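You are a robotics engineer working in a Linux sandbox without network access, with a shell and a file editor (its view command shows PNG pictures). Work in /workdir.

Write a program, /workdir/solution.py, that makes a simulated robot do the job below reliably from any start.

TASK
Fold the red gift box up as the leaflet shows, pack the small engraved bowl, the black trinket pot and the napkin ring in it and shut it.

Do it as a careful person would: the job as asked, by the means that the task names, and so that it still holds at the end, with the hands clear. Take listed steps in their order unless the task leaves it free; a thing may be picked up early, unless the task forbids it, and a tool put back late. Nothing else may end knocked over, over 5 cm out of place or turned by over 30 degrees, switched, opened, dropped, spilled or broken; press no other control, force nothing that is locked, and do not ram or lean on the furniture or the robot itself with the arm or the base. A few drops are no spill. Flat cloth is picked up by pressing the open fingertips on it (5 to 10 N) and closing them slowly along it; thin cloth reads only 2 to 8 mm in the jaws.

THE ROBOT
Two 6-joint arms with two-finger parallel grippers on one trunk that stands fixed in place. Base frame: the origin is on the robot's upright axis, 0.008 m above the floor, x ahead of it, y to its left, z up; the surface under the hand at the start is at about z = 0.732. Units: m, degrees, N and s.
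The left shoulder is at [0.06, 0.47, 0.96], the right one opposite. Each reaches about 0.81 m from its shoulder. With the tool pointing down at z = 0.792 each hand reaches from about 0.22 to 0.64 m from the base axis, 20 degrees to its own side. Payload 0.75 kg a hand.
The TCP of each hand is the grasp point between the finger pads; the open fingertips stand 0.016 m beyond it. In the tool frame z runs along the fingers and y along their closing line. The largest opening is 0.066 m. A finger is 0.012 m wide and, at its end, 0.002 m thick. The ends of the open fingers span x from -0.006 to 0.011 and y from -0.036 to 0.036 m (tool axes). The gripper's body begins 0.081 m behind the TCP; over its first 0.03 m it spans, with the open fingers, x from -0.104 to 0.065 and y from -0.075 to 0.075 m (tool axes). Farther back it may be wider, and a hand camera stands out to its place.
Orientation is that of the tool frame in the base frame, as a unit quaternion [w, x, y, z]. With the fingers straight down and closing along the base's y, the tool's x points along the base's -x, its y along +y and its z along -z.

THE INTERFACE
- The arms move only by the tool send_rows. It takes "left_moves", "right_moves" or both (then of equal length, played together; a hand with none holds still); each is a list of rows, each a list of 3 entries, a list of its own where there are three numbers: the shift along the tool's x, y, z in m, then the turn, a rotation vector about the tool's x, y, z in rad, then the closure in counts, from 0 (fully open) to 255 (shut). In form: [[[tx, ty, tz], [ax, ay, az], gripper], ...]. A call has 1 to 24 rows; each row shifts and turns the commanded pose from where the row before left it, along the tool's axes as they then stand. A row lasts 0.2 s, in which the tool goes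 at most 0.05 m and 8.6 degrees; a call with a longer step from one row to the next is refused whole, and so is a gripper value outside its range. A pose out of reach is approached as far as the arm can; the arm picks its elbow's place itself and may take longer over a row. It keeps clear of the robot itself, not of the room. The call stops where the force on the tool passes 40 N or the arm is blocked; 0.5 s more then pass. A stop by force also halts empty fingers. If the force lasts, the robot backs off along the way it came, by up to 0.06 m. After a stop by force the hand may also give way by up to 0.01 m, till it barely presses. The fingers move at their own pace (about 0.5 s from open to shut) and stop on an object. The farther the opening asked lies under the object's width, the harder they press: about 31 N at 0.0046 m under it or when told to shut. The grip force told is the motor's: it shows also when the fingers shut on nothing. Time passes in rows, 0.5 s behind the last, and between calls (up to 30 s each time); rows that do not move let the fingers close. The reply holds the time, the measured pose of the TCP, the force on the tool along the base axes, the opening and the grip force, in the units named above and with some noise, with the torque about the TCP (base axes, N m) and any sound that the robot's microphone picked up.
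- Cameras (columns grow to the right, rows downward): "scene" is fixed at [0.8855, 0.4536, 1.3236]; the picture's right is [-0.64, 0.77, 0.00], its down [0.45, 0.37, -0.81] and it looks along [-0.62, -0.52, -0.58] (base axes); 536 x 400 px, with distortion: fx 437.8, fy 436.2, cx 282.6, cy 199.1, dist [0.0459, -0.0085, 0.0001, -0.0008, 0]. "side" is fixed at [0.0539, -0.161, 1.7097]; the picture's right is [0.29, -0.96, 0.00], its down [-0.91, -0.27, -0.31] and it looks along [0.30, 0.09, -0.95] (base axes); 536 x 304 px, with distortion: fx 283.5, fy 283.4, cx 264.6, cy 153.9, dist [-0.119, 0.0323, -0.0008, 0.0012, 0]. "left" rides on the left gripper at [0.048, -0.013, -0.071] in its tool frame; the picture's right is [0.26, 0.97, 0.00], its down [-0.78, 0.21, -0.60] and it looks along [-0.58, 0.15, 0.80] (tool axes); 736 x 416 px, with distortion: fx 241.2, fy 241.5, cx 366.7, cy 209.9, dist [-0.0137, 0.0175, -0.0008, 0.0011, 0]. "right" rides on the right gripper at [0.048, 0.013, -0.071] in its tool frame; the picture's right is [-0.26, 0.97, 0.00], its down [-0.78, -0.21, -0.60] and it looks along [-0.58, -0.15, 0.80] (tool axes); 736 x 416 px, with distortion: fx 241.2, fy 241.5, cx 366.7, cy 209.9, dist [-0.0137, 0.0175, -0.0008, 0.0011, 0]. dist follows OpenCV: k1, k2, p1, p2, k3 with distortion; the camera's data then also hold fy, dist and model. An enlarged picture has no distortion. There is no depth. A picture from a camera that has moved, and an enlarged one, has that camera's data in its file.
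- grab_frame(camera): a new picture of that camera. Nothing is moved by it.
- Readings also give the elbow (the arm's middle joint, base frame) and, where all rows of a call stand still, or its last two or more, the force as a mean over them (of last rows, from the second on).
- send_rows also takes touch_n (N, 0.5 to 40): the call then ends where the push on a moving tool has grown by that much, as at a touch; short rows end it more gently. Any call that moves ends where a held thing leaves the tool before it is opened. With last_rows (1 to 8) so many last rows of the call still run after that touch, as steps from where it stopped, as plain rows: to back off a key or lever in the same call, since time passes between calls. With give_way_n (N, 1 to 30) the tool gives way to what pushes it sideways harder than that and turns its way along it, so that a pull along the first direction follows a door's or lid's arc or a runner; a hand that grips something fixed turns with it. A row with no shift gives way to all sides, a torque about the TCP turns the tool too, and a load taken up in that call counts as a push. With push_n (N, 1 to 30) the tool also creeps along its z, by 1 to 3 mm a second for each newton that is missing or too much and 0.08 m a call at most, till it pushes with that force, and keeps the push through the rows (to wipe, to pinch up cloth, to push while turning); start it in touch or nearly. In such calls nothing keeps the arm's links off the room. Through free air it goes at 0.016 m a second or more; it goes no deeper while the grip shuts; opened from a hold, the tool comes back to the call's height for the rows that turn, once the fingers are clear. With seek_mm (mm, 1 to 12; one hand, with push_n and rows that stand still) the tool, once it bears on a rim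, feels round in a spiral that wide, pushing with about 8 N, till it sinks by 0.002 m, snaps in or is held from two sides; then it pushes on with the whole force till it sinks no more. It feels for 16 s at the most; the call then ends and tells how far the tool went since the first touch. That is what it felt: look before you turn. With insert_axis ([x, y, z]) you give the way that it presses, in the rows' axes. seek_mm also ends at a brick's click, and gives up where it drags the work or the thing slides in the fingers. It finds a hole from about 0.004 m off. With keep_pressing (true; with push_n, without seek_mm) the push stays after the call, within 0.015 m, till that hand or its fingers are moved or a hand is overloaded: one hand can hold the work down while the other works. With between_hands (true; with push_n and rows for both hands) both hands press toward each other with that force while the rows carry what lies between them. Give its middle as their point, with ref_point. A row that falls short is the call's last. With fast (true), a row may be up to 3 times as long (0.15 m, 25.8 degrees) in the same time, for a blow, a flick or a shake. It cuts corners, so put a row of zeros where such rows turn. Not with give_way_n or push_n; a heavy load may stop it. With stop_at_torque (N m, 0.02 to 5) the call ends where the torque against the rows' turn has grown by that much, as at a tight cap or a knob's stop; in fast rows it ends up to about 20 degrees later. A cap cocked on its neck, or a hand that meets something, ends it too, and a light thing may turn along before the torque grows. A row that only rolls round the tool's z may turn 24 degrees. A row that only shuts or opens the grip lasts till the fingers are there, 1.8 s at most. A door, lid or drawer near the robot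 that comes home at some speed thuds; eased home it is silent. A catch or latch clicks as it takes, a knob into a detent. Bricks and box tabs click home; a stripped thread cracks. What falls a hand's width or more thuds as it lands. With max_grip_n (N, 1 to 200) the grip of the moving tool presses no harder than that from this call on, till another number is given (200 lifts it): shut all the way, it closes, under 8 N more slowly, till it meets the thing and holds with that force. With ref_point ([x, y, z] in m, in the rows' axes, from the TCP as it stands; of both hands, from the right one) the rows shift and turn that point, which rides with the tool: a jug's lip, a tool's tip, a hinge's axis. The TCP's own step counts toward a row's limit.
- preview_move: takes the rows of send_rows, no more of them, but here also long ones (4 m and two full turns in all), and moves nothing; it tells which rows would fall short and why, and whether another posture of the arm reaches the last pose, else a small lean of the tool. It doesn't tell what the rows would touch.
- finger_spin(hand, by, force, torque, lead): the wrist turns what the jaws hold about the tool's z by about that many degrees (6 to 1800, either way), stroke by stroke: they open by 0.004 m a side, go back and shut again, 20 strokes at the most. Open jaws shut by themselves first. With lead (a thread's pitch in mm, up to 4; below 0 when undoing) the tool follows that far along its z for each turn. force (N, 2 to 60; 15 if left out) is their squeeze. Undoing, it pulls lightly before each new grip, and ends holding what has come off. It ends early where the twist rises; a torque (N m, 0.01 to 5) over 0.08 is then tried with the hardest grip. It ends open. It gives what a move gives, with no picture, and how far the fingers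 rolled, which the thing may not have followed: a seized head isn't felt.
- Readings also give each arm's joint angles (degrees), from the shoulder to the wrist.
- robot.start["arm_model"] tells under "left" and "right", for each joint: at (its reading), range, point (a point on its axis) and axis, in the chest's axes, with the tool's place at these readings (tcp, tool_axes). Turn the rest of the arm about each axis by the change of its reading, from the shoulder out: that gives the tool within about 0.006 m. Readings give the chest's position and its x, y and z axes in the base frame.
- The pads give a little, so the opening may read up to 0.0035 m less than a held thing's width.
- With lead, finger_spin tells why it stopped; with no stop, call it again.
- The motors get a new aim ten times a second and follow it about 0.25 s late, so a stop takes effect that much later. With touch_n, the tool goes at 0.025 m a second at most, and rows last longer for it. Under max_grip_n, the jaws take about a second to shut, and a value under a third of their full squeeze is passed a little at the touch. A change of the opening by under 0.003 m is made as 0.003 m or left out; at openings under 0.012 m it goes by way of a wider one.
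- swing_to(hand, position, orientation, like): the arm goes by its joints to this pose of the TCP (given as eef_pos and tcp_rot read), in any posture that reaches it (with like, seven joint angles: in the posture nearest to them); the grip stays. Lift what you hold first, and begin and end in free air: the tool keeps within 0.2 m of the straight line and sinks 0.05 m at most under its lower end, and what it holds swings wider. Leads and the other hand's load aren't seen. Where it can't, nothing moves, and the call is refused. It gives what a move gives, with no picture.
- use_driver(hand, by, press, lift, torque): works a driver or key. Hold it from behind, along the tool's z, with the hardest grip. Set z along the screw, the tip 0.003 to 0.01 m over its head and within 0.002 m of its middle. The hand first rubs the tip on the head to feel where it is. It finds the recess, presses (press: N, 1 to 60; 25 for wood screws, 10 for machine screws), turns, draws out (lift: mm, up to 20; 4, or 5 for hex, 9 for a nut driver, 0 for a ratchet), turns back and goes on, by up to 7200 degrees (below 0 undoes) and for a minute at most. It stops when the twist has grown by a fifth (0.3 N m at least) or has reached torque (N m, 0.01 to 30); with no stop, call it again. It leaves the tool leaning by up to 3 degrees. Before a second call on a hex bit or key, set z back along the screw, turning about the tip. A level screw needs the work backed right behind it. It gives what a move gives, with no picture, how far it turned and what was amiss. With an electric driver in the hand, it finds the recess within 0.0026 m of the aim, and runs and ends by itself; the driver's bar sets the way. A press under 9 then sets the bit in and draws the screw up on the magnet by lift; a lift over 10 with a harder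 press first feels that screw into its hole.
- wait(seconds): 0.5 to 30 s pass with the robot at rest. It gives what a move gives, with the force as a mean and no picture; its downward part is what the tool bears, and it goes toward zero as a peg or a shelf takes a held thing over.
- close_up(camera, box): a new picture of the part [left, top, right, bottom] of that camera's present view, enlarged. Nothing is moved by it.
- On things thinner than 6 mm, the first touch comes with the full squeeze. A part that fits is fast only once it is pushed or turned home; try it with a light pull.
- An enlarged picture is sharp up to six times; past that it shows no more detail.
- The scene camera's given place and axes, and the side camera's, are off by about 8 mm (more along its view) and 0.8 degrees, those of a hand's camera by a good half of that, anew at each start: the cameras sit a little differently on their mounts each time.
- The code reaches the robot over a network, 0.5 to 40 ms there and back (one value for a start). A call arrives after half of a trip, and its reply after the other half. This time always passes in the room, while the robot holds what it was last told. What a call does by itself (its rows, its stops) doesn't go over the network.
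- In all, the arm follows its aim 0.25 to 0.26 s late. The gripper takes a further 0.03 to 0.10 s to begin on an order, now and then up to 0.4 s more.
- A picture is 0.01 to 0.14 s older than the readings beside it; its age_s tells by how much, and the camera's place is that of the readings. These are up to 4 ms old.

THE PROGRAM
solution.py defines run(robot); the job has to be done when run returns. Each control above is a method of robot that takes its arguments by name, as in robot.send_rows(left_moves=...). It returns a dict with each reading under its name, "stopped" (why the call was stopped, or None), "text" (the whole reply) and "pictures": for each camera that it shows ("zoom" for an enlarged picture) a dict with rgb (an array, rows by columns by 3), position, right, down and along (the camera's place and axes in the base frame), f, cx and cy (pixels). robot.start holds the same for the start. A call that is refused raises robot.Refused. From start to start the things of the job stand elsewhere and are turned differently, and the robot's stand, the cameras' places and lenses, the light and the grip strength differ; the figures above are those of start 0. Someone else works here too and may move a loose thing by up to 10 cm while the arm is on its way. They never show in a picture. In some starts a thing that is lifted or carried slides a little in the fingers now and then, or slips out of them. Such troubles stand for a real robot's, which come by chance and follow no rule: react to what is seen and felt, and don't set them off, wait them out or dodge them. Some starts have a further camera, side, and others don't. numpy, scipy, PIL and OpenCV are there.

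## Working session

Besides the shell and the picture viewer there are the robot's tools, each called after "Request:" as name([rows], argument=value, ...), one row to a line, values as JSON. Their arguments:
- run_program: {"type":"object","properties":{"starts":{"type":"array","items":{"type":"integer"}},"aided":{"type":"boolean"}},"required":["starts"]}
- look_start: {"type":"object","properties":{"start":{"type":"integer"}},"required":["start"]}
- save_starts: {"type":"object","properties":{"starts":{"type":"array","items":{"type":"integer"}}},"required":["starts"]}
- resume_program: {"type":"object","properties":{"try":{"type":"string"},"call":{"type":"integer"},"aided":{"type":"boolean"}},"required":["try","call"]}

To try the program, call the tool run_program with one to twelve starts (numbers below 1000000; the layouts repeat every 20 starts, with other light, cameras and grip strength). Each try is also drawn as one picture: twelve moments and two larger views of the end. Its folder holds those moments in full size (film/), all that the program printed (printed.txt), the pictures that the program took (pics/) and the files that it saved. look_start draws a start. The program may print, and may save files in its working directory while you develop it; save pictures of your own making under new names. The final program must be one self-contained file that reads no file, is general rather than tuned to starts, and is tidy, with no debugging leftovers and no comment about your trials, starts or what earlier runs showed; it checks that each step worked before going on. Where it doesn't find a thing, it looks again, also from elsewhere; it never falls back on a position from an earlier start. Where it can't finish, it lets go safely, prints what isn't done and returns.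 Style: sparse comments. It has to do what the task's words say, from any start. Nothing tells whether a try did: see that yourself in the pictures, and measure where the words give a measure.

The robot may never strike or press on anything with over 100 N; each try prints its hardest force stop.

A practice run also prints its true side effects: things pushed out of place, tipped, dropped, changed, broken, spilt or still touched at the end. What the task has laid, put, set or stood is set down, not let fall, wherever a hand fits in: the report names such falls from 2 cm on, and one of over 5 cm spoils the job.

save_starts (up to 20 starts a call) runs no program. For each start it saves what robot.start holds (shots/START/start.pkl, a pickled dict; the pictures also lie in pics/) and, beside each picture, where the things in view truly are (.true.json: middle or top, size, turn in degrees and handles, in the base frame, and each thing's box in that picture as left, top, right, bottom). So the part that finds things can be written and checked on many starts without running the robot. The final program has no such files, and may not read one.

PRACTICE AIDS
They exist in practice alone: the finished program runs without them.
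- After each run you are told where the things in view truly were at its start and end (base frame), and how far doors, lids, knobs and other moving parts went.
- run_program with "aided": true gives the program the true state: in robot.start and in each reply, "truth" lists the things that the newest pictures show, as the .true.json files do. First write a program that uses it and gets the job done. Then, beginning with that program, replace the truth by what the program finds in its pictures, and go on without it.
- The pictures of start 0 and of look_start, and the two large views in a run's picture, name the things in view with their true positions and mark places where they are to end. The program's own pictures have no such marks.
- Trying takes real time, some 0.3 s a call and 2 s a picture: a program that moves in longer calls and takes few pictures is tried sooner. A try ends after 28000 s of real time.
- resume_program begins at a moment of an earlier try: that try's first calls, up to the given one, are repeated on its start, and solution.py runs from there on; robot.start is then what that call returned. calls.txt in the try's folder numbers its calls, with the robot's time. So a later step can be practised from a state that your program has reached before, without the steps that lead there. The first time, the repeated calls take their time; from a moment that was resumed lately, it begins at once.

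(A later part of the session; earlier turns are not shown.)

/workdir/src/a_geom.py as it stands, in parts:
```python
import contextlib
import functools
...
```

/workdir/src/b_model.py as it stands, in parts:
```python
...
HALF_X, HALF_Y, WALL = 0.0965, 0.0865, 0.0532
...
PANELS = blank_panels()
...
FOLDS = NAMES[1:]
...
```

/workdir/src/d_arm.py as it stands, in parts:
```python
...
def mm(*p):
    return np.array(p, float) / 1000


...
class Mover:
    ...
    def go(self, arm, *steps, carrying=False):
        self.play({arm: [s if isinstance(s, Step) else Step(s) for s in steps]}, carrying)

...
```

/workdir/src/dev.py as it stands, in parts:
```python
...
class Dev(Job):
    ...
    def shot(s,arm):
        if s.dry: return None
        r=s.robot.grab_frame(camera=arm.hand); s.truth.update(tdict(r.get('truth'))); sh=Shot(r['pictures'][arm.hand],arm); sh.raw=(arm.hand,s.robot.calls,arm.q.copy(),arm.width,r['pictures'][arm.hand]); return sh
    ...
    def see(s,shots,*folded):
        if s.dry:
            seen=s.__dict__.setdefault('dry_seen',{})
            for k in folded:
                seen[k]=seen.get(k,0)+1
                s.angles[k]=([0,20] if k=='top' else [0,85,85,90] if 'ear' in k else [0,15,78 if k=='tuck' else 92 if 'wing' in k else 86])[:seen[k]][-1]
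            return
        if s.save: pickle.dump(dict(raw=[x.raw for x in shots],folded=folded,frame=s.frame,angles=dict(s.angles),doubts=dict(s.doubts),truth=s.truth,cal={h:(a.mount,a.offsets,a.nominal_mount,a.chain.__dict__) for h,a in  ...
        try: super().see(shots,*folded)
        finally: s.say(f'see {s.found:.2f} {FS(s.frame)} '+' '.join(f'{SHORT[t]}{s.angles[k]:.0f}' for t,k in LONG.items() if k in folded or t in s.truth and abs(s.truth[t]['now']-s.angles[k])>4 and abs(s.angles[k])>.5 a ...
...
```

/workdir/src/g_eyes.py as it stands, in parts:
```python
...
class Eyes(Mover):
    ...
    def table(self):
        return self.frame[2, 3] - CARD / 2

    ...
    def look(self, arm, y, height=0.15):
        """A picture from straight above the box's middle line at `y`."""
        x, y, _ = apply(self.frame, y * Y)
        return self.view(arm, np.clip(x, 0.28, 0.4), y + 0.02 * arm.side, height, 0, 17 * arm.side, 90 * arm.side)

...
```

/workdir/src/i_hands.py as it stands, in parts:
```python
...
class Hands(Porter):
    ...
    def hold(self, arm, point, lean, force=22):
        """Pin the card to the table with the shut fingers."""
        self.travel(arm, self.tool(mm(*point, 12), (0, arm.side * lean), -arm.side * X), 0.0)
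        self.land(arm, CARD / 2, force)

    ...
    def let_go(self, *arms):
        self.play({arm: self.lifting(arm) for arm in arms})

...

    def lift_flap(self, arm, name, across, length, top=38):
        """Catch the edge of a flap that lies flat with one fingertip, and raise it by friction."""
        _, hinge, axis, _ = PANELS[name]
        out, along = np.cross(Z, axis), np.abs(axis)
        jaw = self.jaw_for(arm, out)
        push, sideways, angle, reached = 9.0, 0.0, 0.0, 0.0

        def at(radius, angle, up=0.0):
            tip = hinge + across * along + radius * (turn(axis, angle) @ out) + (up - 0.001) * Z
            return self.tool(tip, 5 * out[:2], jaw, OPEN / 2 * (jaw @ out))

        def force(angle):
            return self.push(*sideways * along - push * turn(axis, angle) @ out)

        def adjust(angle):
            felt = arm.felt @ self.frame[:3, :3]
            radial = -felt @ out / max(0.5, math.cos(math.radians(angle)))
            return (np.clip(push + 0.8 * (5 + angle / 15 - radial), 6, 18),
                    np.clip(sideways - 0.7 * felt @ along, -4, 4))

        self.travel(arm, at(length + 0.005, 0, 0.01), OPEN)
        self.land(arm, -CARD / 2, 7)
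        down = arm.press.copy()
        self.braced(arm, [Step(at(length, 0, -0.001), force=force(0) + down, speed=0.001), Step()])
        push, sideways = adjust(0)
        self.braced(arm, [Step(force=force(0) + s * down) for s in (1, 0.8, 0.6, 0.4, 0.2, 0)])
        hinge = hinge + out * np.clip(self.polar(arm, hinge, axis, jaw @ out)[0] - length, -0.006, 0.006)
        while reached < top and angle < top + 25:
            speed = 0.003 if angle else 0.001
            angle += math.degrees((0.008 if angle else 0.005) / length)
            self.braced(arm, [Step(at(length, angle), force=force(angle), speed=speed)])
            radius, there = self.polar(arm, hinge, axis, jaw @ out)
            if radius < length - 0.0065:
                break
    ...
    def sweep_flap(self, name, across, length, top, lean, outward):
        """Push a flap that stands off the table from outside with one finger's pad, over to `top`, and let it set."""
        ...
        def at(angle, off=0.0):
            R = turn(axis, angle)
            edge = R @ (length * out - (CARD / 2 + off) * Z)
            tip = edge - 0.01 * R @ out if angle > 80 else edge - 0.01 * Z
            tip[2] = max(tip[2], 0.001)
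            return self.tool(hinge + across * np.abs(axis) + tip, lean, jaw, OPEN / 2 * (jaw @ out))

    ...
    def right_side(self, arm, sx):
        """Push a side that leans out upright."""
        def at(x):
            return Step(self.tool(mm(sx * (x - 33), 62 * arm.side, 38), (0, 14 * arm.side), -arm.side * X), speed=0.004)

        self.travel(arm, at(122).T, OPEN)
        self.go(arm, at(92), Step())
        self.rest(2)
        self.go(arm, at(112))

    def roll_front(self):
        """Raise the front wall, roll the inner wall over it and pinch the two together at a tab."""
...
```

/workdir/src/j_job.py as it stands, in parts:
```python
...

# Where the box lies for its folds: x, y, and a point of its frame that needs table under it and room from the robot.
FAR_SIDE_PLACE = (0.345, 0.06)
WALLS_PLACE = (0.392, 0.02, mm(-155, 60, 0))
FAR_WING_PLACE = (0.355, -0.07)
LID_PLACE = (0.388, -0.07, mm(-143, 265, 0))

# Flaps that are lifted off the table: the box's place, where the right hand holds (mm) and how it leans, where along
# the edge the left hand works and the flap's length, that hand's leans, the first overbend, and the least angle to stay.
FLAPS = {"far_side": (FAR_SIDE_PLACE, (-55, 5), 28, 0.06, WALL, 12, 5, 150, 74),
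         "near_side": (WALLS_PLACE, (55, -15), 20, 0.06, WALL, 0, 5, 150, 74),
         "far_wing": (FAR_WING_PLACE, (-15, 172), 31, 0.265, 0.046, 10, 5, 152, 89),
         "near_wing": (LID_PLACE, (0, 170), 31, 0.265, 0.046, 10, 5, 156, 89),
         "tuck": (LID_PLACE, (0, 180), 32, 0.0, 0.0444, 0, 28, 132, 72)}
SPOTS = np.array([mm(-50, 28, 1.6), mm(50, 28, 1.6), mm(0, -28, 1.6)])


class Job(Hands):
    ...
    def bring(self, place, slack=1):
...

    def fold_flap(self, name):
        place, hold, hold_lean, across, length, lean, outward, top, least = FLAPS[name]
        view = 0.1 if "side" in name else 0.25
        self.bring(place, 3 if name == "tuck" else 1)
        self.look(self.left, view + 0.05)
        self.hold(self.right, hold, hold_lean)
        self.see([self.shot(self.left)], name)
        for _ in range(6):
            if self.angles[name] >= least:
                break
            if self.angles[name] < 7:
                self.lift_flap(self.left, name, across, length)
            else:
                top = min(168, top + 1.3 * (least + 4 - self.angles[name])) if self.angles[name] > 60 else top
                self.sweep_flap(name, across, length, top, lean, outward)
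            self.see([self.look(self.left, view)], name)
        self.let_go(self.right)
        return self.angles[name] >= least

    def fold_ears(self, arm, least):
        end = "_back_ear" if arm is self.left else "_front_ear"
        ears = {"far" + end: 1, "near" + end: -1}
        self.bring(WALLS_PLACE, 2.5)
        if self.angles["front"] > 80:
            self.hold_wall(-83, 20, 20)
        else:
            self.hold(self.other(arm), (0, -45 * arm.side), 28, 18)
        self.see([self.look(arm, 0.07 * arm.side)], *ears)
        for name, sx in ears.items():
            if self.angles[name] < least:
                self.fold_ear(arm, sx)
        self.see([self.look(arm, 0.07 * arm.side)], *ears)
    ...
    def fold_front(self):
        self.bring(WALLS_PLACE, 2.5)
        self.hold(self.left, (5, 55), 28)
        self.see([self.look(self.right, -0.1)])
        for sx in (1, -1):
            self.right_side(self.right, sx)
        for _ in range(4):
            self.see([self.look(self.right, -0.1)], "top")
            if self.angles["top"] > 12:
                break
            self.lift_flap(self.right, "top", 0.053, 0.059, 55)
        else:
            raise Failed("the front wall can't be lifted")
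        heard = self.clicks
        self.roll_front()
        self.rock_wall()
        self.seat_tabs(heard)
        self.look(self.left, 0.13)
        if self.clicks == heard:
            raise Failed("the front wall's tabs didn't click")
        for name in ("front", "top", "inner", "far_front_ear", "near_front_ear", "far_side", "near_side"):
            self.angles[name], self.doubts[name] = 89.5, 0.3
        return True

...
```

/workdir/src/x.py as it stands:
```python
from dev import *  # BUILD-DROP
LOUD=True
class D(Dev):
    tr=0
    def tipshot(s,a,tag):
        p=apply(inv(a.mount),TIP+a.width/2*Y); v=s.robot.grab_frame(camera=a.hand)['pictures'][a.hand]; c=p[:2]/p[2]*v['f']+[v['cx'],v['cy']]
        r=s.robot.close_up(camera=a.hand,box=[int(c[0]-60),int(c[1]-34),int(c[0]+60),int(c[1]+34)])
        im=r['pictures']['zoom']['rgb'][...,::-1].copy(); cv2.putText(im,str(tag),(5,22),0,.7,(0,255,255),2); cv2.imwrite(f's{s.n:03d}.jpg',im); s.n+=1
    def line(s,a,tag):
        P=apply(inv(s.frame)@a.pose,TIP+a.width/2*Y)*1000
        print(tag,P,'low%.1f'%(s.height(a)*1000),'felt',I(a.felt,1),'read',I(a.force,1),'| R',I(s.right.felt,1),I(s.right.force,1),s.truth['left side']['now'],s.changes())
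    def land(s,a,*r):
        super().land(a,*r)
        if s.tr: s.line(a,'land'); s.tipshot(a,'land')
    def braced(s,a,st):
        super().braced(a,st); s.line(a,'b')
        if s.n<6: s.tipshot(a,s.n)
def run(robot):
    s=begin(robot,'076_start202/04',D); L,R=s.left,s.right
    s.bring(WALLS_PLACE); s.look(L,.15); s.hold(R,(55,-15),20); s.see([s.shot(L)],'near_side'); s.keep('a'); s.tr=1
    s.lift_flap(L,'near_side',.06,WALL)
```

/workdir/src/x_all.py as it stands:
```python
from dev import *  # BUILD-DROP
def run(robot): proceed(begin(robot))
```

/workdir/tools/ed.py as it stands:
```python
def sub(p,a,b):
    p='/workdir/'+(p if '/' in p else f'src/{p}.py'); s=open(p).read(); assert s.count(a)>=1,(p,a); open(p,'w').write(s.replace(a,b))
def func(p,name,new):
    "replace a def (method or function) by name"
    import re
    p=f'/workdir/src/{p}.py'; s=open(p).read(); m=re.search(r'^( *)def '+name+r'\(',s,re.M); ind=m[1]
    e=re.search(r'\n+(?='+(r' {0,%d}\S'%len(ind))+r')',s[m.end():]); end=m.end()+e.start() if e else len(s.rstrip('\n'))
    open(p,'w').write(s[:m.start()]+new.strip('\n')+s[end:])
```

View /tmp/a.png

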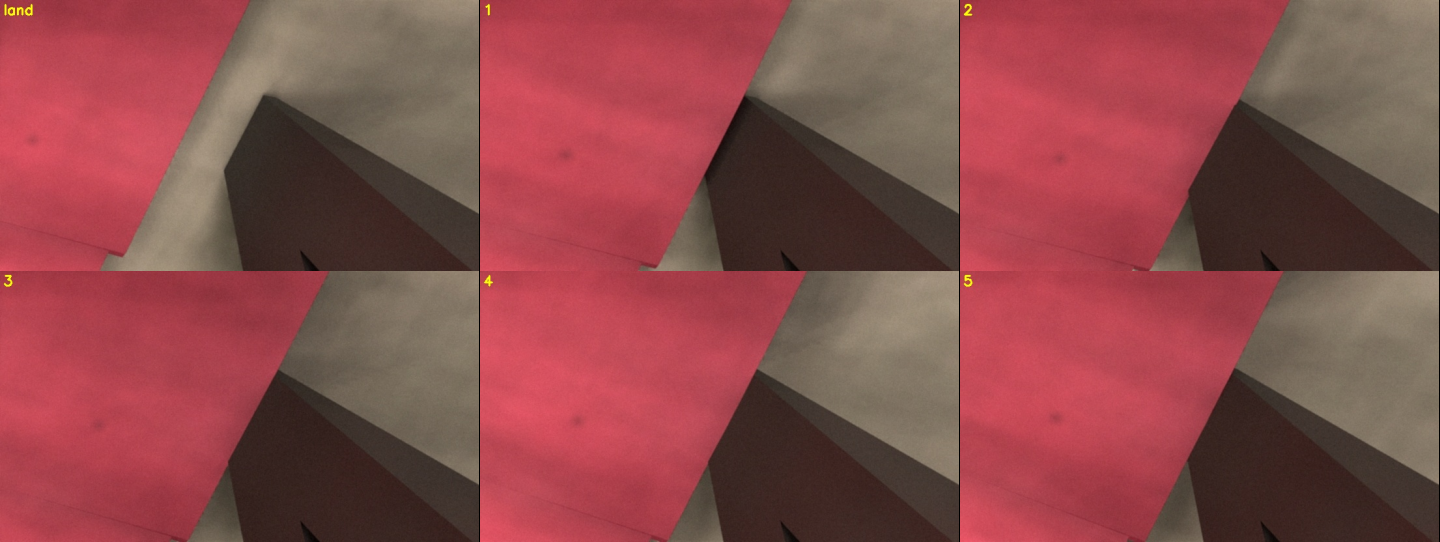

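```bash
cd /workdir
PYTHONPATH=tools python3 - <<'E'
from ed import *
sub('i_hands',"def lift_flap(self, arm, name, across, length, top=38):","def lift_flap(self, arm, name, across, length, top, bite):")
sub('i_hands',"push, sideways, angle, reached = 9.0, 0.0, 0.0, 0.0","push, sideways, angle, reached = bite + 2, 0.0, 0.0, 0.0")
sub('i_hands',"np.clip(push + 0.8 * (5 + angle / 15 - radial), 6, 18)","np.clip(push + 0.8 * (np.interp(angle, [16, 30], [bite, 6]) - radial), 6, bite + 7)")
sub('i_hands',"        push, sideways = adjust(0)\n","")
sub('i_hands',"and raise it by friction.","pushing with `bite` newtons, and raise it by friction.")
sub('i_hands',"""        self.go(arm, at(112))
""","""        self.go(arm, at(112))
        self.angles["far_side" if sx > 0 else "near_side"] = 87.0
""")
s=open('src/j_job.py').read(); a=s.index("# Where the box lies"); b=s.index("SPOTS =")
s=s[:a]+'''# Where the box lies for its folds: x, y, and a point of its frame that needs table under it and room from the robot.
FAR_SIDE_PLACE = (0.345, 0.06)
NEAR_SIDE_PLACE = (0.402, -0.03, mm(-155, 30, 0))
WALLS_PLACE = (0.365, -0.005)
FAR_WING_PLACE = (0.355, -0.09)
LID_PLACE = (0.392, -0.1, mm(-143, 210, 0))

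# A flap that is lifted off the table. `lift` and `sweep` say where the right hand holds (x, y) and where along the edge
# the left hand works, in mm; `leans` are the right hand's, then the left's along the edge and outward.
Flap = collections.namedtuple("Flap", "place length lift sweep leans overbend least")
FLAPS = {"far_side": Flap(FAR_SIDE_PLACE, WALL, (-55, 50, 60), (-55, 5, 60), (28, 12, 5), 150, 74),
         "near_side": Flap(NEAR_SIDE_PLACE, WALL, (52, 15, 30), (52, -15, 60), (21, 0, 5), 150, 74),
         "far_wing": Flap(FAR_WING_PLACE, 0.046, (-50, 205, 220), (-15, 172, 265), (31, 10, 5), 152, 89),
         "near_wing": Flap(LID_PLACE, 0.046, (20, 182, 210), (0, 170, 265), (32, 10, 5), 156, 89),
         "tuck": Flap(LID_PLACE, 0.0444, (0, 180, 0), (0, 180, 0), (32, 0, 28), 132, 72)}
'''+s[b:]
open('src/j_job.py','w').write(s)
sub('a_geom',"import contextlib","import collections\nimport contextlib")
func('j_job','fold_flap','''
    def fold_flap(self, name):
        flap, view = FLAPS[name], 0.1 if "side" in name else 0.25
        self.bring(flap.place, 3 if name == "tuck" else 1)
        for bite in (9, 11, 13, 13):
            if self.angles[name] > 7:
                break
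            self.hold_and_see(flap.lift[:2], flap.leans[0], view + 0.07)
            self.lift_flap(self.left, name, flap.lift[2] / 1000, flap.length, 38, bite)
            self.see([self.look(self.left, view + 0.05)], name)
        top = flap.overbend
        for _ in range(3):
            if not 7 < self.angles[name] < flap.least:
                break
            if self.angles[name] > 60:
                top = min(168, top + 1.3 * (flap.least + 4 - self.angles[name]))
            self.hold_and_see(flap.sweep[:2], flap.leans[0], view + 0.05)
            self.sweep_flap(name, flap.sweep[2] / 1000, flap.length, top, *flap.leans[1:])
            for ear in (k for k in FOLDS if PANELS[k][0] == name):
                self.angles[ear], self.doubts[ear] = -11.0, 4
            self.see([self.look(self.left, view)], name)
        self.let_go(self.right)
        return self.angles[name] >= flap.least

    def hold_and_see(self, point, lean, view):
        self.look(self.left, view)
        if self.right.press.any():
            self.let_go(self.right)
        self.hold(self.right, point, lean)
        self.see([self.shot(self.left)])
''')
sub('j_job',"self.hold(self.left, (5, 55), 28)","self.hold(self.left, (25, 60), 26)")
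sub('j_job',"""        for _ in range(4):
            self.see([self.look(self.right, -0.1)], "top")""","""        for bite in (8, 10, 12, 12):
            self.see([self.look(self.right, -0.1)], "top")""")
sub('j_job','0.053, 0.059, 55)','0.053, 0.059, 55, bite)')
sub('dev',"[0,15,78 if","[15,78 if")
E
cp src/x_all.py src/x.py; ./b '[0,4,12]'| grep -v 'fing=.$'; rm -f log.txt
```

```text
0 the near side view  : lreach=-7
0 the near side drag  : lreach=6
0 the near side lift_flap  : hands=22
0 the back ears fold_ear  : hands=24
0 the front ears fold_ear  : hands=24
0 the far lid wing view  : rbody=1
0 the far lid wing hold  : rbody=1
0 the far lid wing lift_flap  : rbody=1 hands=23
0 the far lid wing hold_and_see  : rbody=1
0 the far lid wing sweep_flap  : hands=25
0 the near lid wing view  : rbody=12
0 the near lid wing hold  : rbody=12
0 the near lid wing lift_flap  : rbody=12 hands=19
0 the near lid wing hold_and_see  : rbody=12
0 the back wall crease_back  : lreach=14
0 the back wall raise_lid  : lbody=14
0 shutting the lid raise_lid  : lbody=7
0 rows 4205
4 the near side view  : lreach=-14
4 the near side drag  : lreach=-1
4 the near side lift_flap  : hands=22
4 the back ears fold_ear  : hands=24
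4 the front ears fold_ear  : hands=24
4 the far lid wing view  : rbody=1
4 the far lid wing hold  : rbody=1
4 the far lid wing lift_flap  : rbody=1 hands=23
4 the far lid wing hold_and_see  : rbody=1
4 the far lid wing sweep_flap  : hands=25
4 the near lid wing view  : rbody=12
4 the near lid wing hold  : rbody=12
4 the near lid wing lift_flap  : rbody=12 hands=19
4 the back wall crease_back  : lreach=1
4 packing put  : rbody=14
4 shutting the lid raise_lid  : lbody=9
4 rows 4312
12 making room put  : rpitch=15
12 the near side view  : lreach=6
12 the near side drag  : lreach=11
12 the near side lift_flap  : hands=22
12 the back ears fold_ear  : hands=24
12 the front ears fold_ear  : hands=25
12 the far lid wing view  : rbody=1
12 the far lid wing hold travel : rbody=5
12 the far lid wing hold  : rbody=1
12 the far lid wing lift_flap  : rbody=1 hands=23
12 the far lid wing hold_and_see  : rbody=4
12 the far lid wing sweep_flap  : hands=25
12 the near lid wing view  : rbody=12
12 the near lid wing hold  : rbody=12
12 the near lid wing lift_flap  : rbody=12 hands=20
12 the near lid wing hold_and_see  : rbody=12
12 the back wall crease_back  : lreach=13
12 the back wall raise_lid  : lbody=14
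12 packing put  : rbody=13
12 shutting the lid raise_lid  : lbody=7
12 rows 4291
```

```bash
cd /workdir && ls && wc -l src/*.py && cat b && cat src/j_job.py
```

```text
b
bb
build.py
old
pics
runs
shots
solution.py
src
start0
tools
  117 src/a_geom.py
   92 src/b_model.py
   69 src/c_vision.py
  229 src/d_arm.py
  100 src/dev.py
  219 src/e_track.py
   86 src/f_find.py
  150 src/g_eyes.py
  111 src/h_items.py
  290 src/i_hands.py
  235 src/j_job.py
    2 src/x.py
    2 src/x_all.py
   24 src/x_close.py
   42 src/x_lid.py
   31 src/x_survey.py
 1799 total
#!/bin/sh
cd /workdir && python3 build.py a_geom b_model c_vision d_arm e_track f_find g_eyes h_items i_hands j_job dev x && python3 tools/dry.py "$@"
from i_hands import *  # BUILD-DROP


# Where the box lies for its folds: x, y, and a point of its frame that needs table under it and room from the robot.
FAR_SIDE_PLACE = (0.345, 0.06)
NEAR_SIDE_PLACE = (0.402, -0.03, mm(-155, 30, 0))
WALLS_PLACE = (0.365, -0.005)
FAR_WING_PLACE = (0.355, -0.09)
LID_PLACE = (0.392, -0.1, mm(-143, 210, 0))

# A flap that is lifted off the table. `lift` and `sweep` say where the right hand holds (x, y) and where along the edge
# the left hand works, in mm; `leans` are the right hand's, then the left's along the edge and outward.
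Flap = collections.namedtuple("Flap", "place length lift sweep leans overbend least")
FLAPS = {"far_side": Flap(FAR_SIDE_PLACE, WALL, (-55, 50, 60), (-55, 5, 60), (28, 12, 5), 150, 74),
         "near_side": Flap(NEAR_SIDE_PLACE, WALL, (52, 15, 30), (52, -15, 60), (21, 0, 5), 150, 74),
         "far_wing": Flap(FAR_WING_PLACE, 0.046, (-50, 205, 220), (-15, 172, 265), (31, 10, 5), 152, 89),
         "near_wing": Flap(LID_PLACE, 0.046, (20, 182, 210), (0, 170, 265), (32, 10, 5), 156, 89),
         "tuck": Flap(LID_PLACE, 0.0444, (0, 180, 0), (0, 180, 0), (32, 0, 28), 132, 72)}
SPOTS = np.array([mm(-50, 28, 1.6), mm(50, 28, 1.6), mm(0, -28, 1.6)])


class Job(Hands):
    """The steps of the job. Each looks at what it has done and tells whether it worked."""

    def place_for(self, x, y, touch=None):
        card = carried(panel_poses(np.eye(4), self.angles))
        for yaw in range(0, 15, 2):
            T = pose(turn(Z, yaw), [x, y, self.frame[2, 3]])
            if touch is not None:
                short = max(x + touch[0] - apply(T, touch)[0], 0.008 - apply(inv(self.edge) @ T, touch)[0])
                T = shifted(T, [short, -1.2 * short, 0])
            if self.leaflet_gap(apply(T, card)) > 0.015:
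                break
        return T

    def is_at(self, target, slack):
        off = inv(target) @ self.frame
        errors = [apply(off, 0.05 * Y)[0] / 0.004, off[1, 3] / 0.007, bearing(off[:3, 0]) / 1.7]
        return np.abs(errors).max() < slack

    def look_over(self, *folded):
        self.see([self.look(self.right, -0.1), self.look(self.left, 0.13)], *folded)

    def bring(self, place, slack=1):
        target, flat = self.place_for(*place), self.angles["far_side"] < 60
        for _ in range(6):
            self.look_over()
            if self.is_at(target, 2.5 if flat else slack):
                return
            (self.shove if flat else self.drag)(target)
            self.frame = target
        raise Failed("the box can't be brought into place")

    def lay_out(self):
        self.bring(FAR_SIDE_PLACE)
        return self.refine()

    def fold_flap(self, name):
        flap, view = FLAPS[name], 0.1 if "side" in name else 0.25
        self.bring(flap.place, 3 if name == "tuck" else 1)
        for bite in (9, 11, 13, 13):
            if self.angles[name] > 7:
                break
            self.hold_and_see(flap.lift[:2], flap.leans[0], view + 0.07)
            self.lift_flap(self.left, name, flap.lift[2] / 1000, flap.length, 38, bite)
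            self.see([self.look(self.left, view + 0.05)], name)
        top = flap.overbend
        for _ in range(3):
            if not 7 < self.angles[name] < flap.least:
                break
            if self.angles[name] > 60:
                top = min(168, top + 1.3 * (flap.least + 4 - self.angles[name]))
            self.hold_and_see(flap.sweep[:2], flap.leans[0], view + 0.05)
            self.sweep_flap(name, flap.sweep[2] / 1000, flap.length, top, *flap.leans[1:])
            for ear in (k for k in FOLDS if PANELS[k][0] == name):
                self.angles[ear], self.doubts[ear] = -11.0, 4
            self.see([self.look(self.left, view)], name)
        self.let_go(self.right)
        return self.angles[name] >= flap.least

    def hold_and_see(self, point, lean, view):
        self.look(self.left, view)
        if self.right.press.any():
            self.let_go(self.right)
        self.hold(self.right, point, lean)
        self.see([self.shot(self.left)])

    def fold_ears(self, arm, least):
        end = "_back_ear" if arm is self.left else "_front_ear"
        ears = {"far" + end: 1, "near" + end: -1}
        self.bring(WALLS_PLACE, 2.5)
        if self.angles["front"] > 80:
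            self.hold_wall(-83, 20, 20)
        else:
            self.hold(self.other(arm), (0, -45 * arm.side), 28, 18)
        self.see([self.look(arm, 0.07 * arm.side)], *ears)
        for name, sx in ears.items():
            if self.angles[name] < least:
                self.fold_ear(arm, sx)
        self.see([self.look(arm, 0.07 * arm.side)], *ears)
        self.let_go(self.other(arm))
        return min(self.angles[name] for name in ears) >= least

    def fold_front(self):
        self.bring(WALLS_PLACE, 2.5)
        self.hold(self.left, (25, 60), 26)
        self.see([self.look(self.right, -0.1)])
        for sx in (1, -1):
            self.right_side(self.right, sx)
        for bite in (8, 10, 12, 12):
            self.see([self.look(self.right, -0.1)], "top")
            if self.angles["top"] > 12:
                break
            self.lift_flap(self.right, "top", 0.053, 0.059, 55, bite)
        else:
            raise Failed("the front wall can't be lifted")
        heard = self.clicks
        self.roll_front()
        self.rock_wall()
        self.seat_tabs(heard)
        self.look(self.left, 0.13)
        if self.clicks == heard:
            raise Failed("the front wall's tabs didn't click")
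        for name in ("front", "top", "inner", "far_front_ear", "near_front_ear", "far_side", "near_side"):
            self.angles[name], self.doubts[name] = 89.5, 0.3
        return True

    def see_lid(self):
        """Measure the back wall and the lid from the side."""
        y = self.frame[1, 3]
        self.park(self.left)
        shots = [self.view(self.left, 0.25, y + out, 0.23, -10, 5, heading) for out, heading in ((0.25, -40), (0.17, -20))]
        self.angles["back"], self.angles["lid"] = search_lid(shots, self.frame, self.angles)
        self.doubts["back"] = self.doubts["lid"] = 2
        self.see(shots)
        self.park(self.left)

    def raise_back(self):
        if "back" not in self.doubts:
            self.bring(LID_PLACE, 2.5)
        self.hold(self.right, (0, -15), 18)
        self.see_lid()
        if self.angles["back"] < 12:
            self.crease_back()
            self.see_lid()
        if self.angles["back"] > 12:
            self.raise_lid()
            self.rest(7)
            self.go(self.left, *[self.on_lid(back, 10) for back in (70, 55, 40, 28)])
            self.see_lid()
        self.let_go(self.right)
        return self.angles["back"] > 30

    def packed(self):
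        """The middles of the rims that show in the box."""
        shots = [self.look(self.right, y) for y in (-0.06, -0.01)]
        self.see(shots)
        xs, ys = (np.arange(v - 0.11, v + 0.11, 0.001) for v in self.frame[:2, 3])
        rims = find_rims(shots, xs, ys, self.table + CARD + RIM_HEIGHT, 0.42)
        return [centre for _, centre, _ in rims if np.abs(apply(inv(self.frame), centre)).max() < 0.08]

    def pack(self):
        self.find_items()
        packed = self.packed()
        self.items = sorted(self.items[:3 - len(packed)], key=lambda centre: centre[1])
        while self.items:
            held, opening = self.pick(self.items[-1])
            self.items.pop()
            spots = apply(self.frame, SPOTS if opening > 0.03 else SPOTS[::-1])
            spot = max(spots, key=lambda spot: min([0.06] + [np.linalg.norm((spot - c)[:2]) for c in packed]))
            self.put(held, opening, spot, 0.068, packed)
            packed = self.packed()
        return len(packed) >= 3

    def shut(self):
        self.hold_wall(-87, 35, 13)
        self.see_lid()
        self.raise_lid()
        self.tuck_in()
        self.park(self.right)
        self.rest(10)
        self.see_lid()
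        return self.angles["back"] + self.angles["lid"] > 175

    def withdraw(self):
        """Set down what is held, let go of the card and take both hands clear."""
        for arm in self.arms.values():
            arm.relax()
        moves = [self.put_back] + [functools.partial(move, arm) for move in (self.back_off, self.park)
                                   for arm in self.arms.values()]
        for move in moves:
            with contextlib.suppress(Failed, self.robot.Refused):
                move()

    def attempt(self, step, *details):
        lost = False
        for _ in range(5):
            try:
                if lost:
                    self.search()
                lost = False
                if step(*details):
                    return True
            except (Failed, self.robot.Refused) as trouble:
                print("Trouble:", trouble)
                self.withdraw()
                lost = isinstance(trouble, Lost)
        return False

    def steps(self):
        return [("finding the box", self.survey),
                ("making room", self.clear_table),
                ("laying the box straight", self.lay_out),
                ("the far side", self.fold_flap, "far_side"),
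                ("the near side", self.fold_flap, "near_side"),
                ("the back ears", self.fold_ears, self.left, 75),
                ("the front ears", self.fold_ears, self.right, 80),
                ("the front wall", self.fold_front),
                ("squaring the back ears", self.fold_ears, self.left, 86),
                ("the far lid wing", self.fold_flap, "far_wing"),
                ("the near lid wing", self.fold_flap, "near_wing"),
                ("the lid flap", self.fold_flap, "tuck"),
                ("the back wall", self.raise_back),
                ("packing", self.pack),
                ("shutting the lid", self.shut)]


def run(robot):
    job = Job(robot)
    steps = job.steps()
    while steps and job.attempt(*steps[0][1:]):
        steps.pop(0)
    if steps:
        job.withdraw()
        print("Not done:", ", ".join(step[0] for step in steps))
```

```bash
cd /workdir && cat src/i_hands.py
```

```text
from h_items import *  # BUILD-DROP


class Hands(Porter):
    """Moves that touch the card."""

    def tool(self, tip, lean, jaw, offset=0.0):
        """A hand's pose from figures in the box's frame; `tip` places the lowest corner of a fingertip."""
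        T = tool(tip, leaning(*lean), jaw, offset)
        return self.frame @ shifted(T, 0.005 * T[:3, 0] * np.clip(10 * T[2, 0], -1, 1))

    def push(self, *force):
        return self.frame[:3, :3] @ np.array(force, float)

    def height(self, arm):
        return lowest(arm.pose, arm.width) - self.frame[2, 3]

    def land(self, arm, level, force):
        """Lower the fingertip onto what lies at `level` and press on it."""
        goal = shifted(arm.goal, Z * (self.frame[2, 3] + level - lowest(arm.goal, arm.opening)))
        self.go(arm, Step(goal, speed=0.004), Step(force=-0.5 * force * Z), Step(force=-force * Z), Step())
        for extra in (3, 6, 9):
            if self.height(arm) < level + 0.002 or np.linalg.norm(arm.force) > 28:
                break
            self.go(arm, Step(force=-(force + extra) * Z))
        arm.weight = arm.press.copy()

    def hold(self, arm, point, lean, force=22):
        """Pin the card to the table with the shut fingers."""
        self.travel(arm, self.tool(mm(*point, 12), (0, arm.side * lean), -arm.side * X), 0.0)
        self.land(arm, CARD / 2, force)

    def lifting(self, arm):
        """Steps that take the force off where the hand stands, so that it drags nothing, and lift it."""
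        return [Step(arm.pose, force=0.4 * arm.press * Z), Step(shifted(arm.pose, 0.004 * Z), force=np.zeros(3)),
                Step(shifted(arm.pose, 0.02 * Z), speed=0.008)]

    def let_go(self, *arms):
        self.play({arm: self.lifting(arm) for arm in arms})

    def back_off(self, arm):
        """Open fingers that hold something, and draw a hand that is low back along them."""
        if self.height(arm) < 0.14:
            if arm.opening < arm.width - 0.001:
                self.grip(arm, min(OPEN, arm.width + 0.016))
            self.go(arm, Step(arm.pose @ pose(None, -0.04 * Z), speed=0.008))

    def shove(self, target, force=13):
        """Press on both ends of the flat blank and take it along."""
        def ease(spot):
            return 0.2 * abs(spot[1]) - abs(min(apply(T, spot)[0] for T in (self.frame, target)) - 0.32)

        plans = {}
        for arm, ys in ((self.left, (260, 210, 165, 110)), (self.right, (-115, -50))):
            spot = max((mm(x, y, 2) for x in (-70, -35, 0, 35, 75) for y in ys), key=ease)
            tips = [apply(between(self.frame, target, s), spot) for s in np.linspace(0, 1, 5)]
            home = np.cross(Z, unit((arm.shoulder - tips[2]) * [1, 1, 0]))
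            for lean in range(0, 31, 3):
                poses = [tool(tip + 0.012 * Z, turn(home, lean) @ -Z, -arm.side * X) for tip in tips]
                if max(map(arm.stretch, poses)) < REACH:
                    break
            else:
                continue
            self.travel(arm, poses[0], 0.0)
            self.land(arm, CARD / 2, force)
            down = arm.goal[:3, 3] - poses[0][:3, 3]
            plans[arm] = [Step(shifted(T, down), force=arm.press + 0.35 * force * unit(b - a), speed=0.006)
                          for T, a, b in zip(poses[1:], tips, tips[1:])] + [Step()]
        self.play(plans)
        self.let_go(*plans)

    def drag(self, target):
        """Take the box along by a side that stands."""
        arm = self.left
        name, sx = ("near_side", -1) if self.angles["near_side"] > 60 else ("far_side", 1)
        self.travel(arm, self.tool(mm(sx * (96.5 + 0.7 * (90 - self.angles[name])), 55, 36), (0, 15), -X), 0.026)
        self.grip(arm, 0.0)
        self.go(arm, Step(shifted(target @ inv(self.frame) @ arm.pose, 0.001 * Z), speed=0.006), Step())
        self.grip(arm, 0.026)

    def braced(self, arm, steps):
        """Run one hand's steps while the other, which holds the card, meets their sideways force."""
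        holder = self.other(arm)
        counter = [Step(force=None if s.force is None else holder.weight - 0.7 * s.force * [1, 1, 0]) for s in steps]
        self.play({arm: steps, holder: counter})

    def polar(self, arm, hinge, axis, finger):
        """Radius and angle of one fingertip about a hinge of the lying card."""
        p = apply(inv(self.frame) @ arm.pose, TIP + finger * arm.width / 2 * Y) - hinge
        out = p @ np.cross(Z, axis)
        return math.hypot(out, p[2]), math.degrees(math.atan2(p[2], out))

    def jaw_for(self, arm, out):
        """Closing direction across a flap's edge that keeps the bulky side of the hand from the other hand."""
        return -arm.side * X if abs(out[0]) > 0.5 else Y

    def lift_flap(self, arm, name, across, length, top, bite):
        """Catch the edge of a flap that lies flat with one fingertip, pushing with `bite` newtons, and raise it by friction."""
        _, hinge, axis, _ = PANELS[name]
        out, along = np.cross(Z, axis), np.abs(axis)
        jaw = self.jaw_for(arm, out)
        push, sideways, angle, reached = bite + 2, 0.0, 0.0, 0.0

        def at(radius, angle, up=0.0):
            tip = hinge + across * along + radius * (turn(axis, angle) @ out) + (up - 0.001) * Z
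            return self.tool(tip, 5 * out[:2], jaw, OPEN / 2 * (jaw @ out))

        def force(angle):
            return self.push(*sideways * along - push * turn(axis, angle) @ out)

        def adjust(angle):
            felt = arm.felt @ self.frame[:3, :3]
            radial = -felt @ out / max(0.5, math.cos(math.radians(angle)))
            return (np.clip(push + 0.8 * (np.interp(angle, [16, 30], [bite, 6]) - radial), 6, bite + 7),
                    np.clip(sideways - 0.7 * felt @ along, -4, 4))

        self.travel(arm, at(length + 0.005, 0, 0.01), OPEN)
        self.land(arm, -CARD / 2, 7)
        down = arm.press.copy()
        self.braced(arm, [Step(at(length, 0, -0.001), force=force(0) + down, speed=0.001), Step()])
        self.braced(arm, [Step(force=force(0) + s * down) for s in (1, 0.8, 0.6, 0.4, 0.2, 0)])
        hinge = hinge + out * np.clip(self.polar(arm, hinge, axis, jaw @ out)[0] - length, -0.006, 0.006)
        while reached < top and angle < top + 25:
            speed = 0.003 if angle else 0.001
            angle += math.degrees((0.008 if angle else 0.005) / length)
            self.braced(arm, [Step(at(length, angle), force=force(angle), speed=speed)])
            radius, there = self.polar(arm, hinge, axis, jaw @ out)
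            if radius < length - 0.0065:
                break
            reached = there
            push, sideways = adjust(there)
        self.braced(arm, [Step(at(length + 0.005, max(reached, 8) + 4), force=np.zeros(3), speed=0.002),
                          Step(at(length + 0.014, max(reached, 8)), speed=0.005)])
        self.angles[name] = max(0.0, 0.5 * (reached - 10))

    def sweep_flap(self, name, across, length, top, lean, outward):
        """Push a flap that stands off the table from outside with one finger's pad, over to `top`, and let it set."""
        arm = self.left
        _, hinge, axis, _ = PANELS[name]
        out = np.cross(Z, axis)
        jaw, lean = self.jaw_for(arm, out), outward * out[:2] + lean * np.abs(axis[:2])

        def at(angle, off=0.0):
            R = turn(axis, angle)
            edge = R @ (length * out - (CARD / 2 + off) * Z)
            tip = edge - 0.01 * R @ out if angle > 80 else edge - 0.01 * Z
            tip[2] = max(tip[2], 0.001)
            return self.tool(hinge + across * np.abs(axis) + tip, lean, jaw, OPEN / 2 * (jaw @ out))

        def force(angle):
            R = turn(axis, angle)
            return self.push(*angle / 28 * R[:, 2] * [1, 1, angle > 90] - np.interp(angle, [40, 70], [5, 0]) * R @ out)

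        start = max(8, self.angles[name] - 3)
        angles = np.linspace(start, top, math.ceil((top - start) / 10) + 1)
        self.travel(arm, shifted(at(start), 0.01 * self.push(*out)), OPEN, clear=0.075)
        self.braced(arm, [Step(at(a), force=force(a), speed=0.004 if a < 60 else 0.006) for a in angles] + [Step()])
        self.rest(7)
        self.braced(arm, [Step(at(a, 0.002), force=np.zeros(3), speed=0.01) for a in np.linspace(top, 55, 10)])
        self.angles[name] = 0.64 * (top - 10)

    def fold_ear(self, arm, sx):
        """Swing an ear of a standing side round with the outer finger, pushing low down."""
        def at(x, y, opening=OPEN):
            T = self.tool(mm(sx * (x - 500 * opening), arm.side * y, 10), (0, arm.side * 11), -arm.side * X)
            return Step(T, opening, speed=0.007)

        self.travel(arm, at(121, 123).T, OPEN)
        self.go(arm, at(98, 125), at(82, 122), at(67, 114), at(57, 100), at(54, 80), at(55, 62), at(61, 53), Step())
        self.rest(6)
        # Leaving toward the middle draws the side upright.
        self.go(arm, at(46, 54, 0.055), at(35, 66, 0.04), at(30, 85, 0.03))

    def right_side(self, arm, sx):
        """Push a side that leans out upright."""
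        def at(x):
            return Step(self.tool(mm(sx * (x - 33), 62 * arm.side, 38), (0, 14 * arm.side), -arm.side * X), speed=0.004)

        self.travel(arm, at(122).T, OPEN)
        self.go(arm, at(92), Step())
        self.rest(2)
        self.go(arm, at(112))
        self.angles["far_side" if sx > 0 else "near_side"] = 87.0

    def roll_front(self):
        """Raise the front wall, roll the inner wall over it and pinch the two together at a tab."""
        arm = self.right

        def at(y, z, opening=0, lean=28, push=0, down=0):
            T = self.tool(mm(53, y, z), ((28 - lean) / 7, -lean), Y, opening / 2000)
            return Step(T, opening / 1000, self.push(0, push, -down), 0.004)

        self.travel(arm, at(-211, 1).T, 0.0, clear=0.04)
        self.braced(arm, [at(-199, 1, push=4), at(-190, 21, push=4), at(-175, 48, push=3), at(-133, 84, push=2),
                          at(-101, 93, push=2), at(-74, 93, push=1), at(-80, 76, push=1), at(-68, 73, 25, 20, 3),
                          at(-58, 66, 40, 15, 3, 2), at(-52, 54, 45, 12, 2, 4), at(-53, 40, 40, 8, 1, 4),
                          at(-58, 29, 32, 6, 0, 4), at(-56, 22, 36, 4, 0, 4), at(-62, 14, 36, 0, 0, 4)])

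    def rock_wall(self):
        """Pinch the rolled wall and rock it, so that its tabs ride over the floor to their slots."""
        arm = self.right
        for tilt in (10, 12, 14, 14, 14):
            self.grip(arm, 0.0)
            if arm.width < 0.005:
                break
            upright = pose(arm.goal[:3, :3], arm.pose[:3, 3])
            self.go(arm, *[Step(about(apply(upright, TIP), self.frame[:3, 0], angle) @ upright, force=np.zeros(3), speed=0.004)
                           for angle in (tilt, tilt, tilt, tilt, -4, -4, 0, 0)])
            if arm.width < 0.0105:
                return self.go(arm, arm.pose)
            self.rest(3)
            self.grip(arm, 0.03)
        raise Failed("the inner wall won't lie against the front wall")

    def seat_tabs(self, heard):
        """Press on the top of the pinched wall with the other hand till the tabs click home."""
        left, right = self.left, self.right
        self.let_go(left)
        wall = apply(inv(self.frame) @ right.pose, TIP) * Y
        self.travel(left, self.tool(wall + mm(-60, 5, 68), (-19, 12), 0.35 * Y - X), 0.0, clear=0.07)
        self.land(left, 0.057, 14)
        for force in (26, 29, 32, 32, 32, 32):
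            home = self.clicks > heard
            self.grip(right, 0.0, 5)
            while -left.press[2] < force and np.linalg.norm(left.force) < 31:
                self.go(left, Step(force=left.press - 3 * Z))
            self.rest(5)
            if home:
                break
            self.grip(right, 0.0)
        self.grip(right, 0.034)
        self.let_go(left)

    def hold_wall(self, y, lean, force):
        """Press on the top of the finished front wall, with the fingertips across its creases."""
        self.travel(self.right, self.tool(mm(0, y, 66), (0, -lean), X), 0.0, clear=0.075)
        self.land(self.right, WALL + CARD / 2, force)

    def crease_back(self):
        """Raise the back wall by the lid's near wing, which leaves the lid's own crease straight."""
        arm, tilt = self.left, self.angles["near_wing"] - 90
        T = self.tool(mm(-92 + 0.44 * tilt, 205, 25), (0, 0), -X)
        T = about(apply(T, TIP), self.frame[:3, 1], tilt) @ about(apply(T, TIP), self.frame[:3, 0], -30) @ T

        def at(back):
            return about(apply(self.frame, HALF_Y * Y), self.frame[:3, 0], back) @ T

        self.travel(arm, at(self.angles["back"]), 0.026)
        self.grip(arm, 0.0)
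        self.go(arm, *[Step(at(back), speed=0.008) for back in np.linspace(self.angles["back"], 56, 9)])
        self.rest(7)
        self.go(arm, *[Step(at(back), speed=0.008) for back in (42, 28)])
        self.grip(arm, 0.026)
        self.go(arm, arm.goal @ pose(None, -0.05 * Z))

    def on_lid(self, back, lid, out=None, lean=None, down=0, speed=0.008):
        """A step for the left fingertip: on the lid's outside, `out` mm from its crease, or else under its far edge."""
        T = panel_poses(np.eye(4), {"back": back, "lid": lid})["lid"]
        tip = apply(T, mm(0, 139.7 + out, -1.6)) if out else apply(T, mm(0, 304.8, 0)) - 0.035 * Z
        lean = lean or np.interp(tip[2], [0.02, 0.12], [32, 42])
        return Step(self.tool(tip, (-8, lean), Y), 0.0, -down * Z, speed)

    def raise_lid(self):
        """Push the back wall upright by the lid's far edge."""
        arm, back = self.left, self.angles["back"] + 0.75 * self.angles["lid"]
        steps = [self.on_lid(b, min(10, b / 4)) for b in np.linspace(back - 3, 60, 6)]
        self.travel(arm, shifted(steps[0].T, self.push(0, 0.025, 0)), 0.0, clear=self.tallest + 0.02)
        self.go(arm, *steps, self.on_lid(75, 14, 135), self.on_lid(88, 16, 135))

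    def on_tuck(self, lid, tuck):
        T = panel_poses(np.eye(4), {"back": 88, "lid": lid, "tuck": tuck})["tuck"]
        tip = apply(T, mm(0, 333, -1.6)) - mm(0, 9.3, 3.7)
        return Step(self.tool(tip, (0, -22), X), 0.0, self.push(0, 2.5, 0), 0.003)

    def tuck_in(self):
        """Fold the upright lid down while the right hand steers its flap in behind the front wall."""
        left, right = self.left, self.right

        def lid(angle, down):
            return [self.on_lid(88, angle, 60, 35, down, 0.003), Step()]

        self.go(left, self.on_lid(88, 34, 130, 45), self.on_lid(88, 47, 130, 45, 0, 0.005),
                self.on_lid(88, 58, 130, 42, 0, 0.005), self.on_lid(88, 64, 110, 38, 1, 0.003), *lid(69, 3))
        self.go(right, *self.lifting(right)[:2], self.tool(mm(0, -106, 62), (0, -35), X),
                self.tool(mm(0, -104, 82), (0, -22), X), self.on_tuck(69, 90), self.on_tuck(69, 105), Step())
        self.play({right: [self.on_tuck(75, 105), Step(), self.on_tuck(79, 103)], left: lid(75, 3) + lid(79, 3) + lid(82, 5)})
        self.go(right, Step(self.tool(mm(0, -115, 66), (0, -22), X), force=np.zeros(3)))
        self.go(left, *lid(92, 4), *lid(92, 9), *lid(92, 14))
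        self.rest(7)
        self.let_go(left)
```

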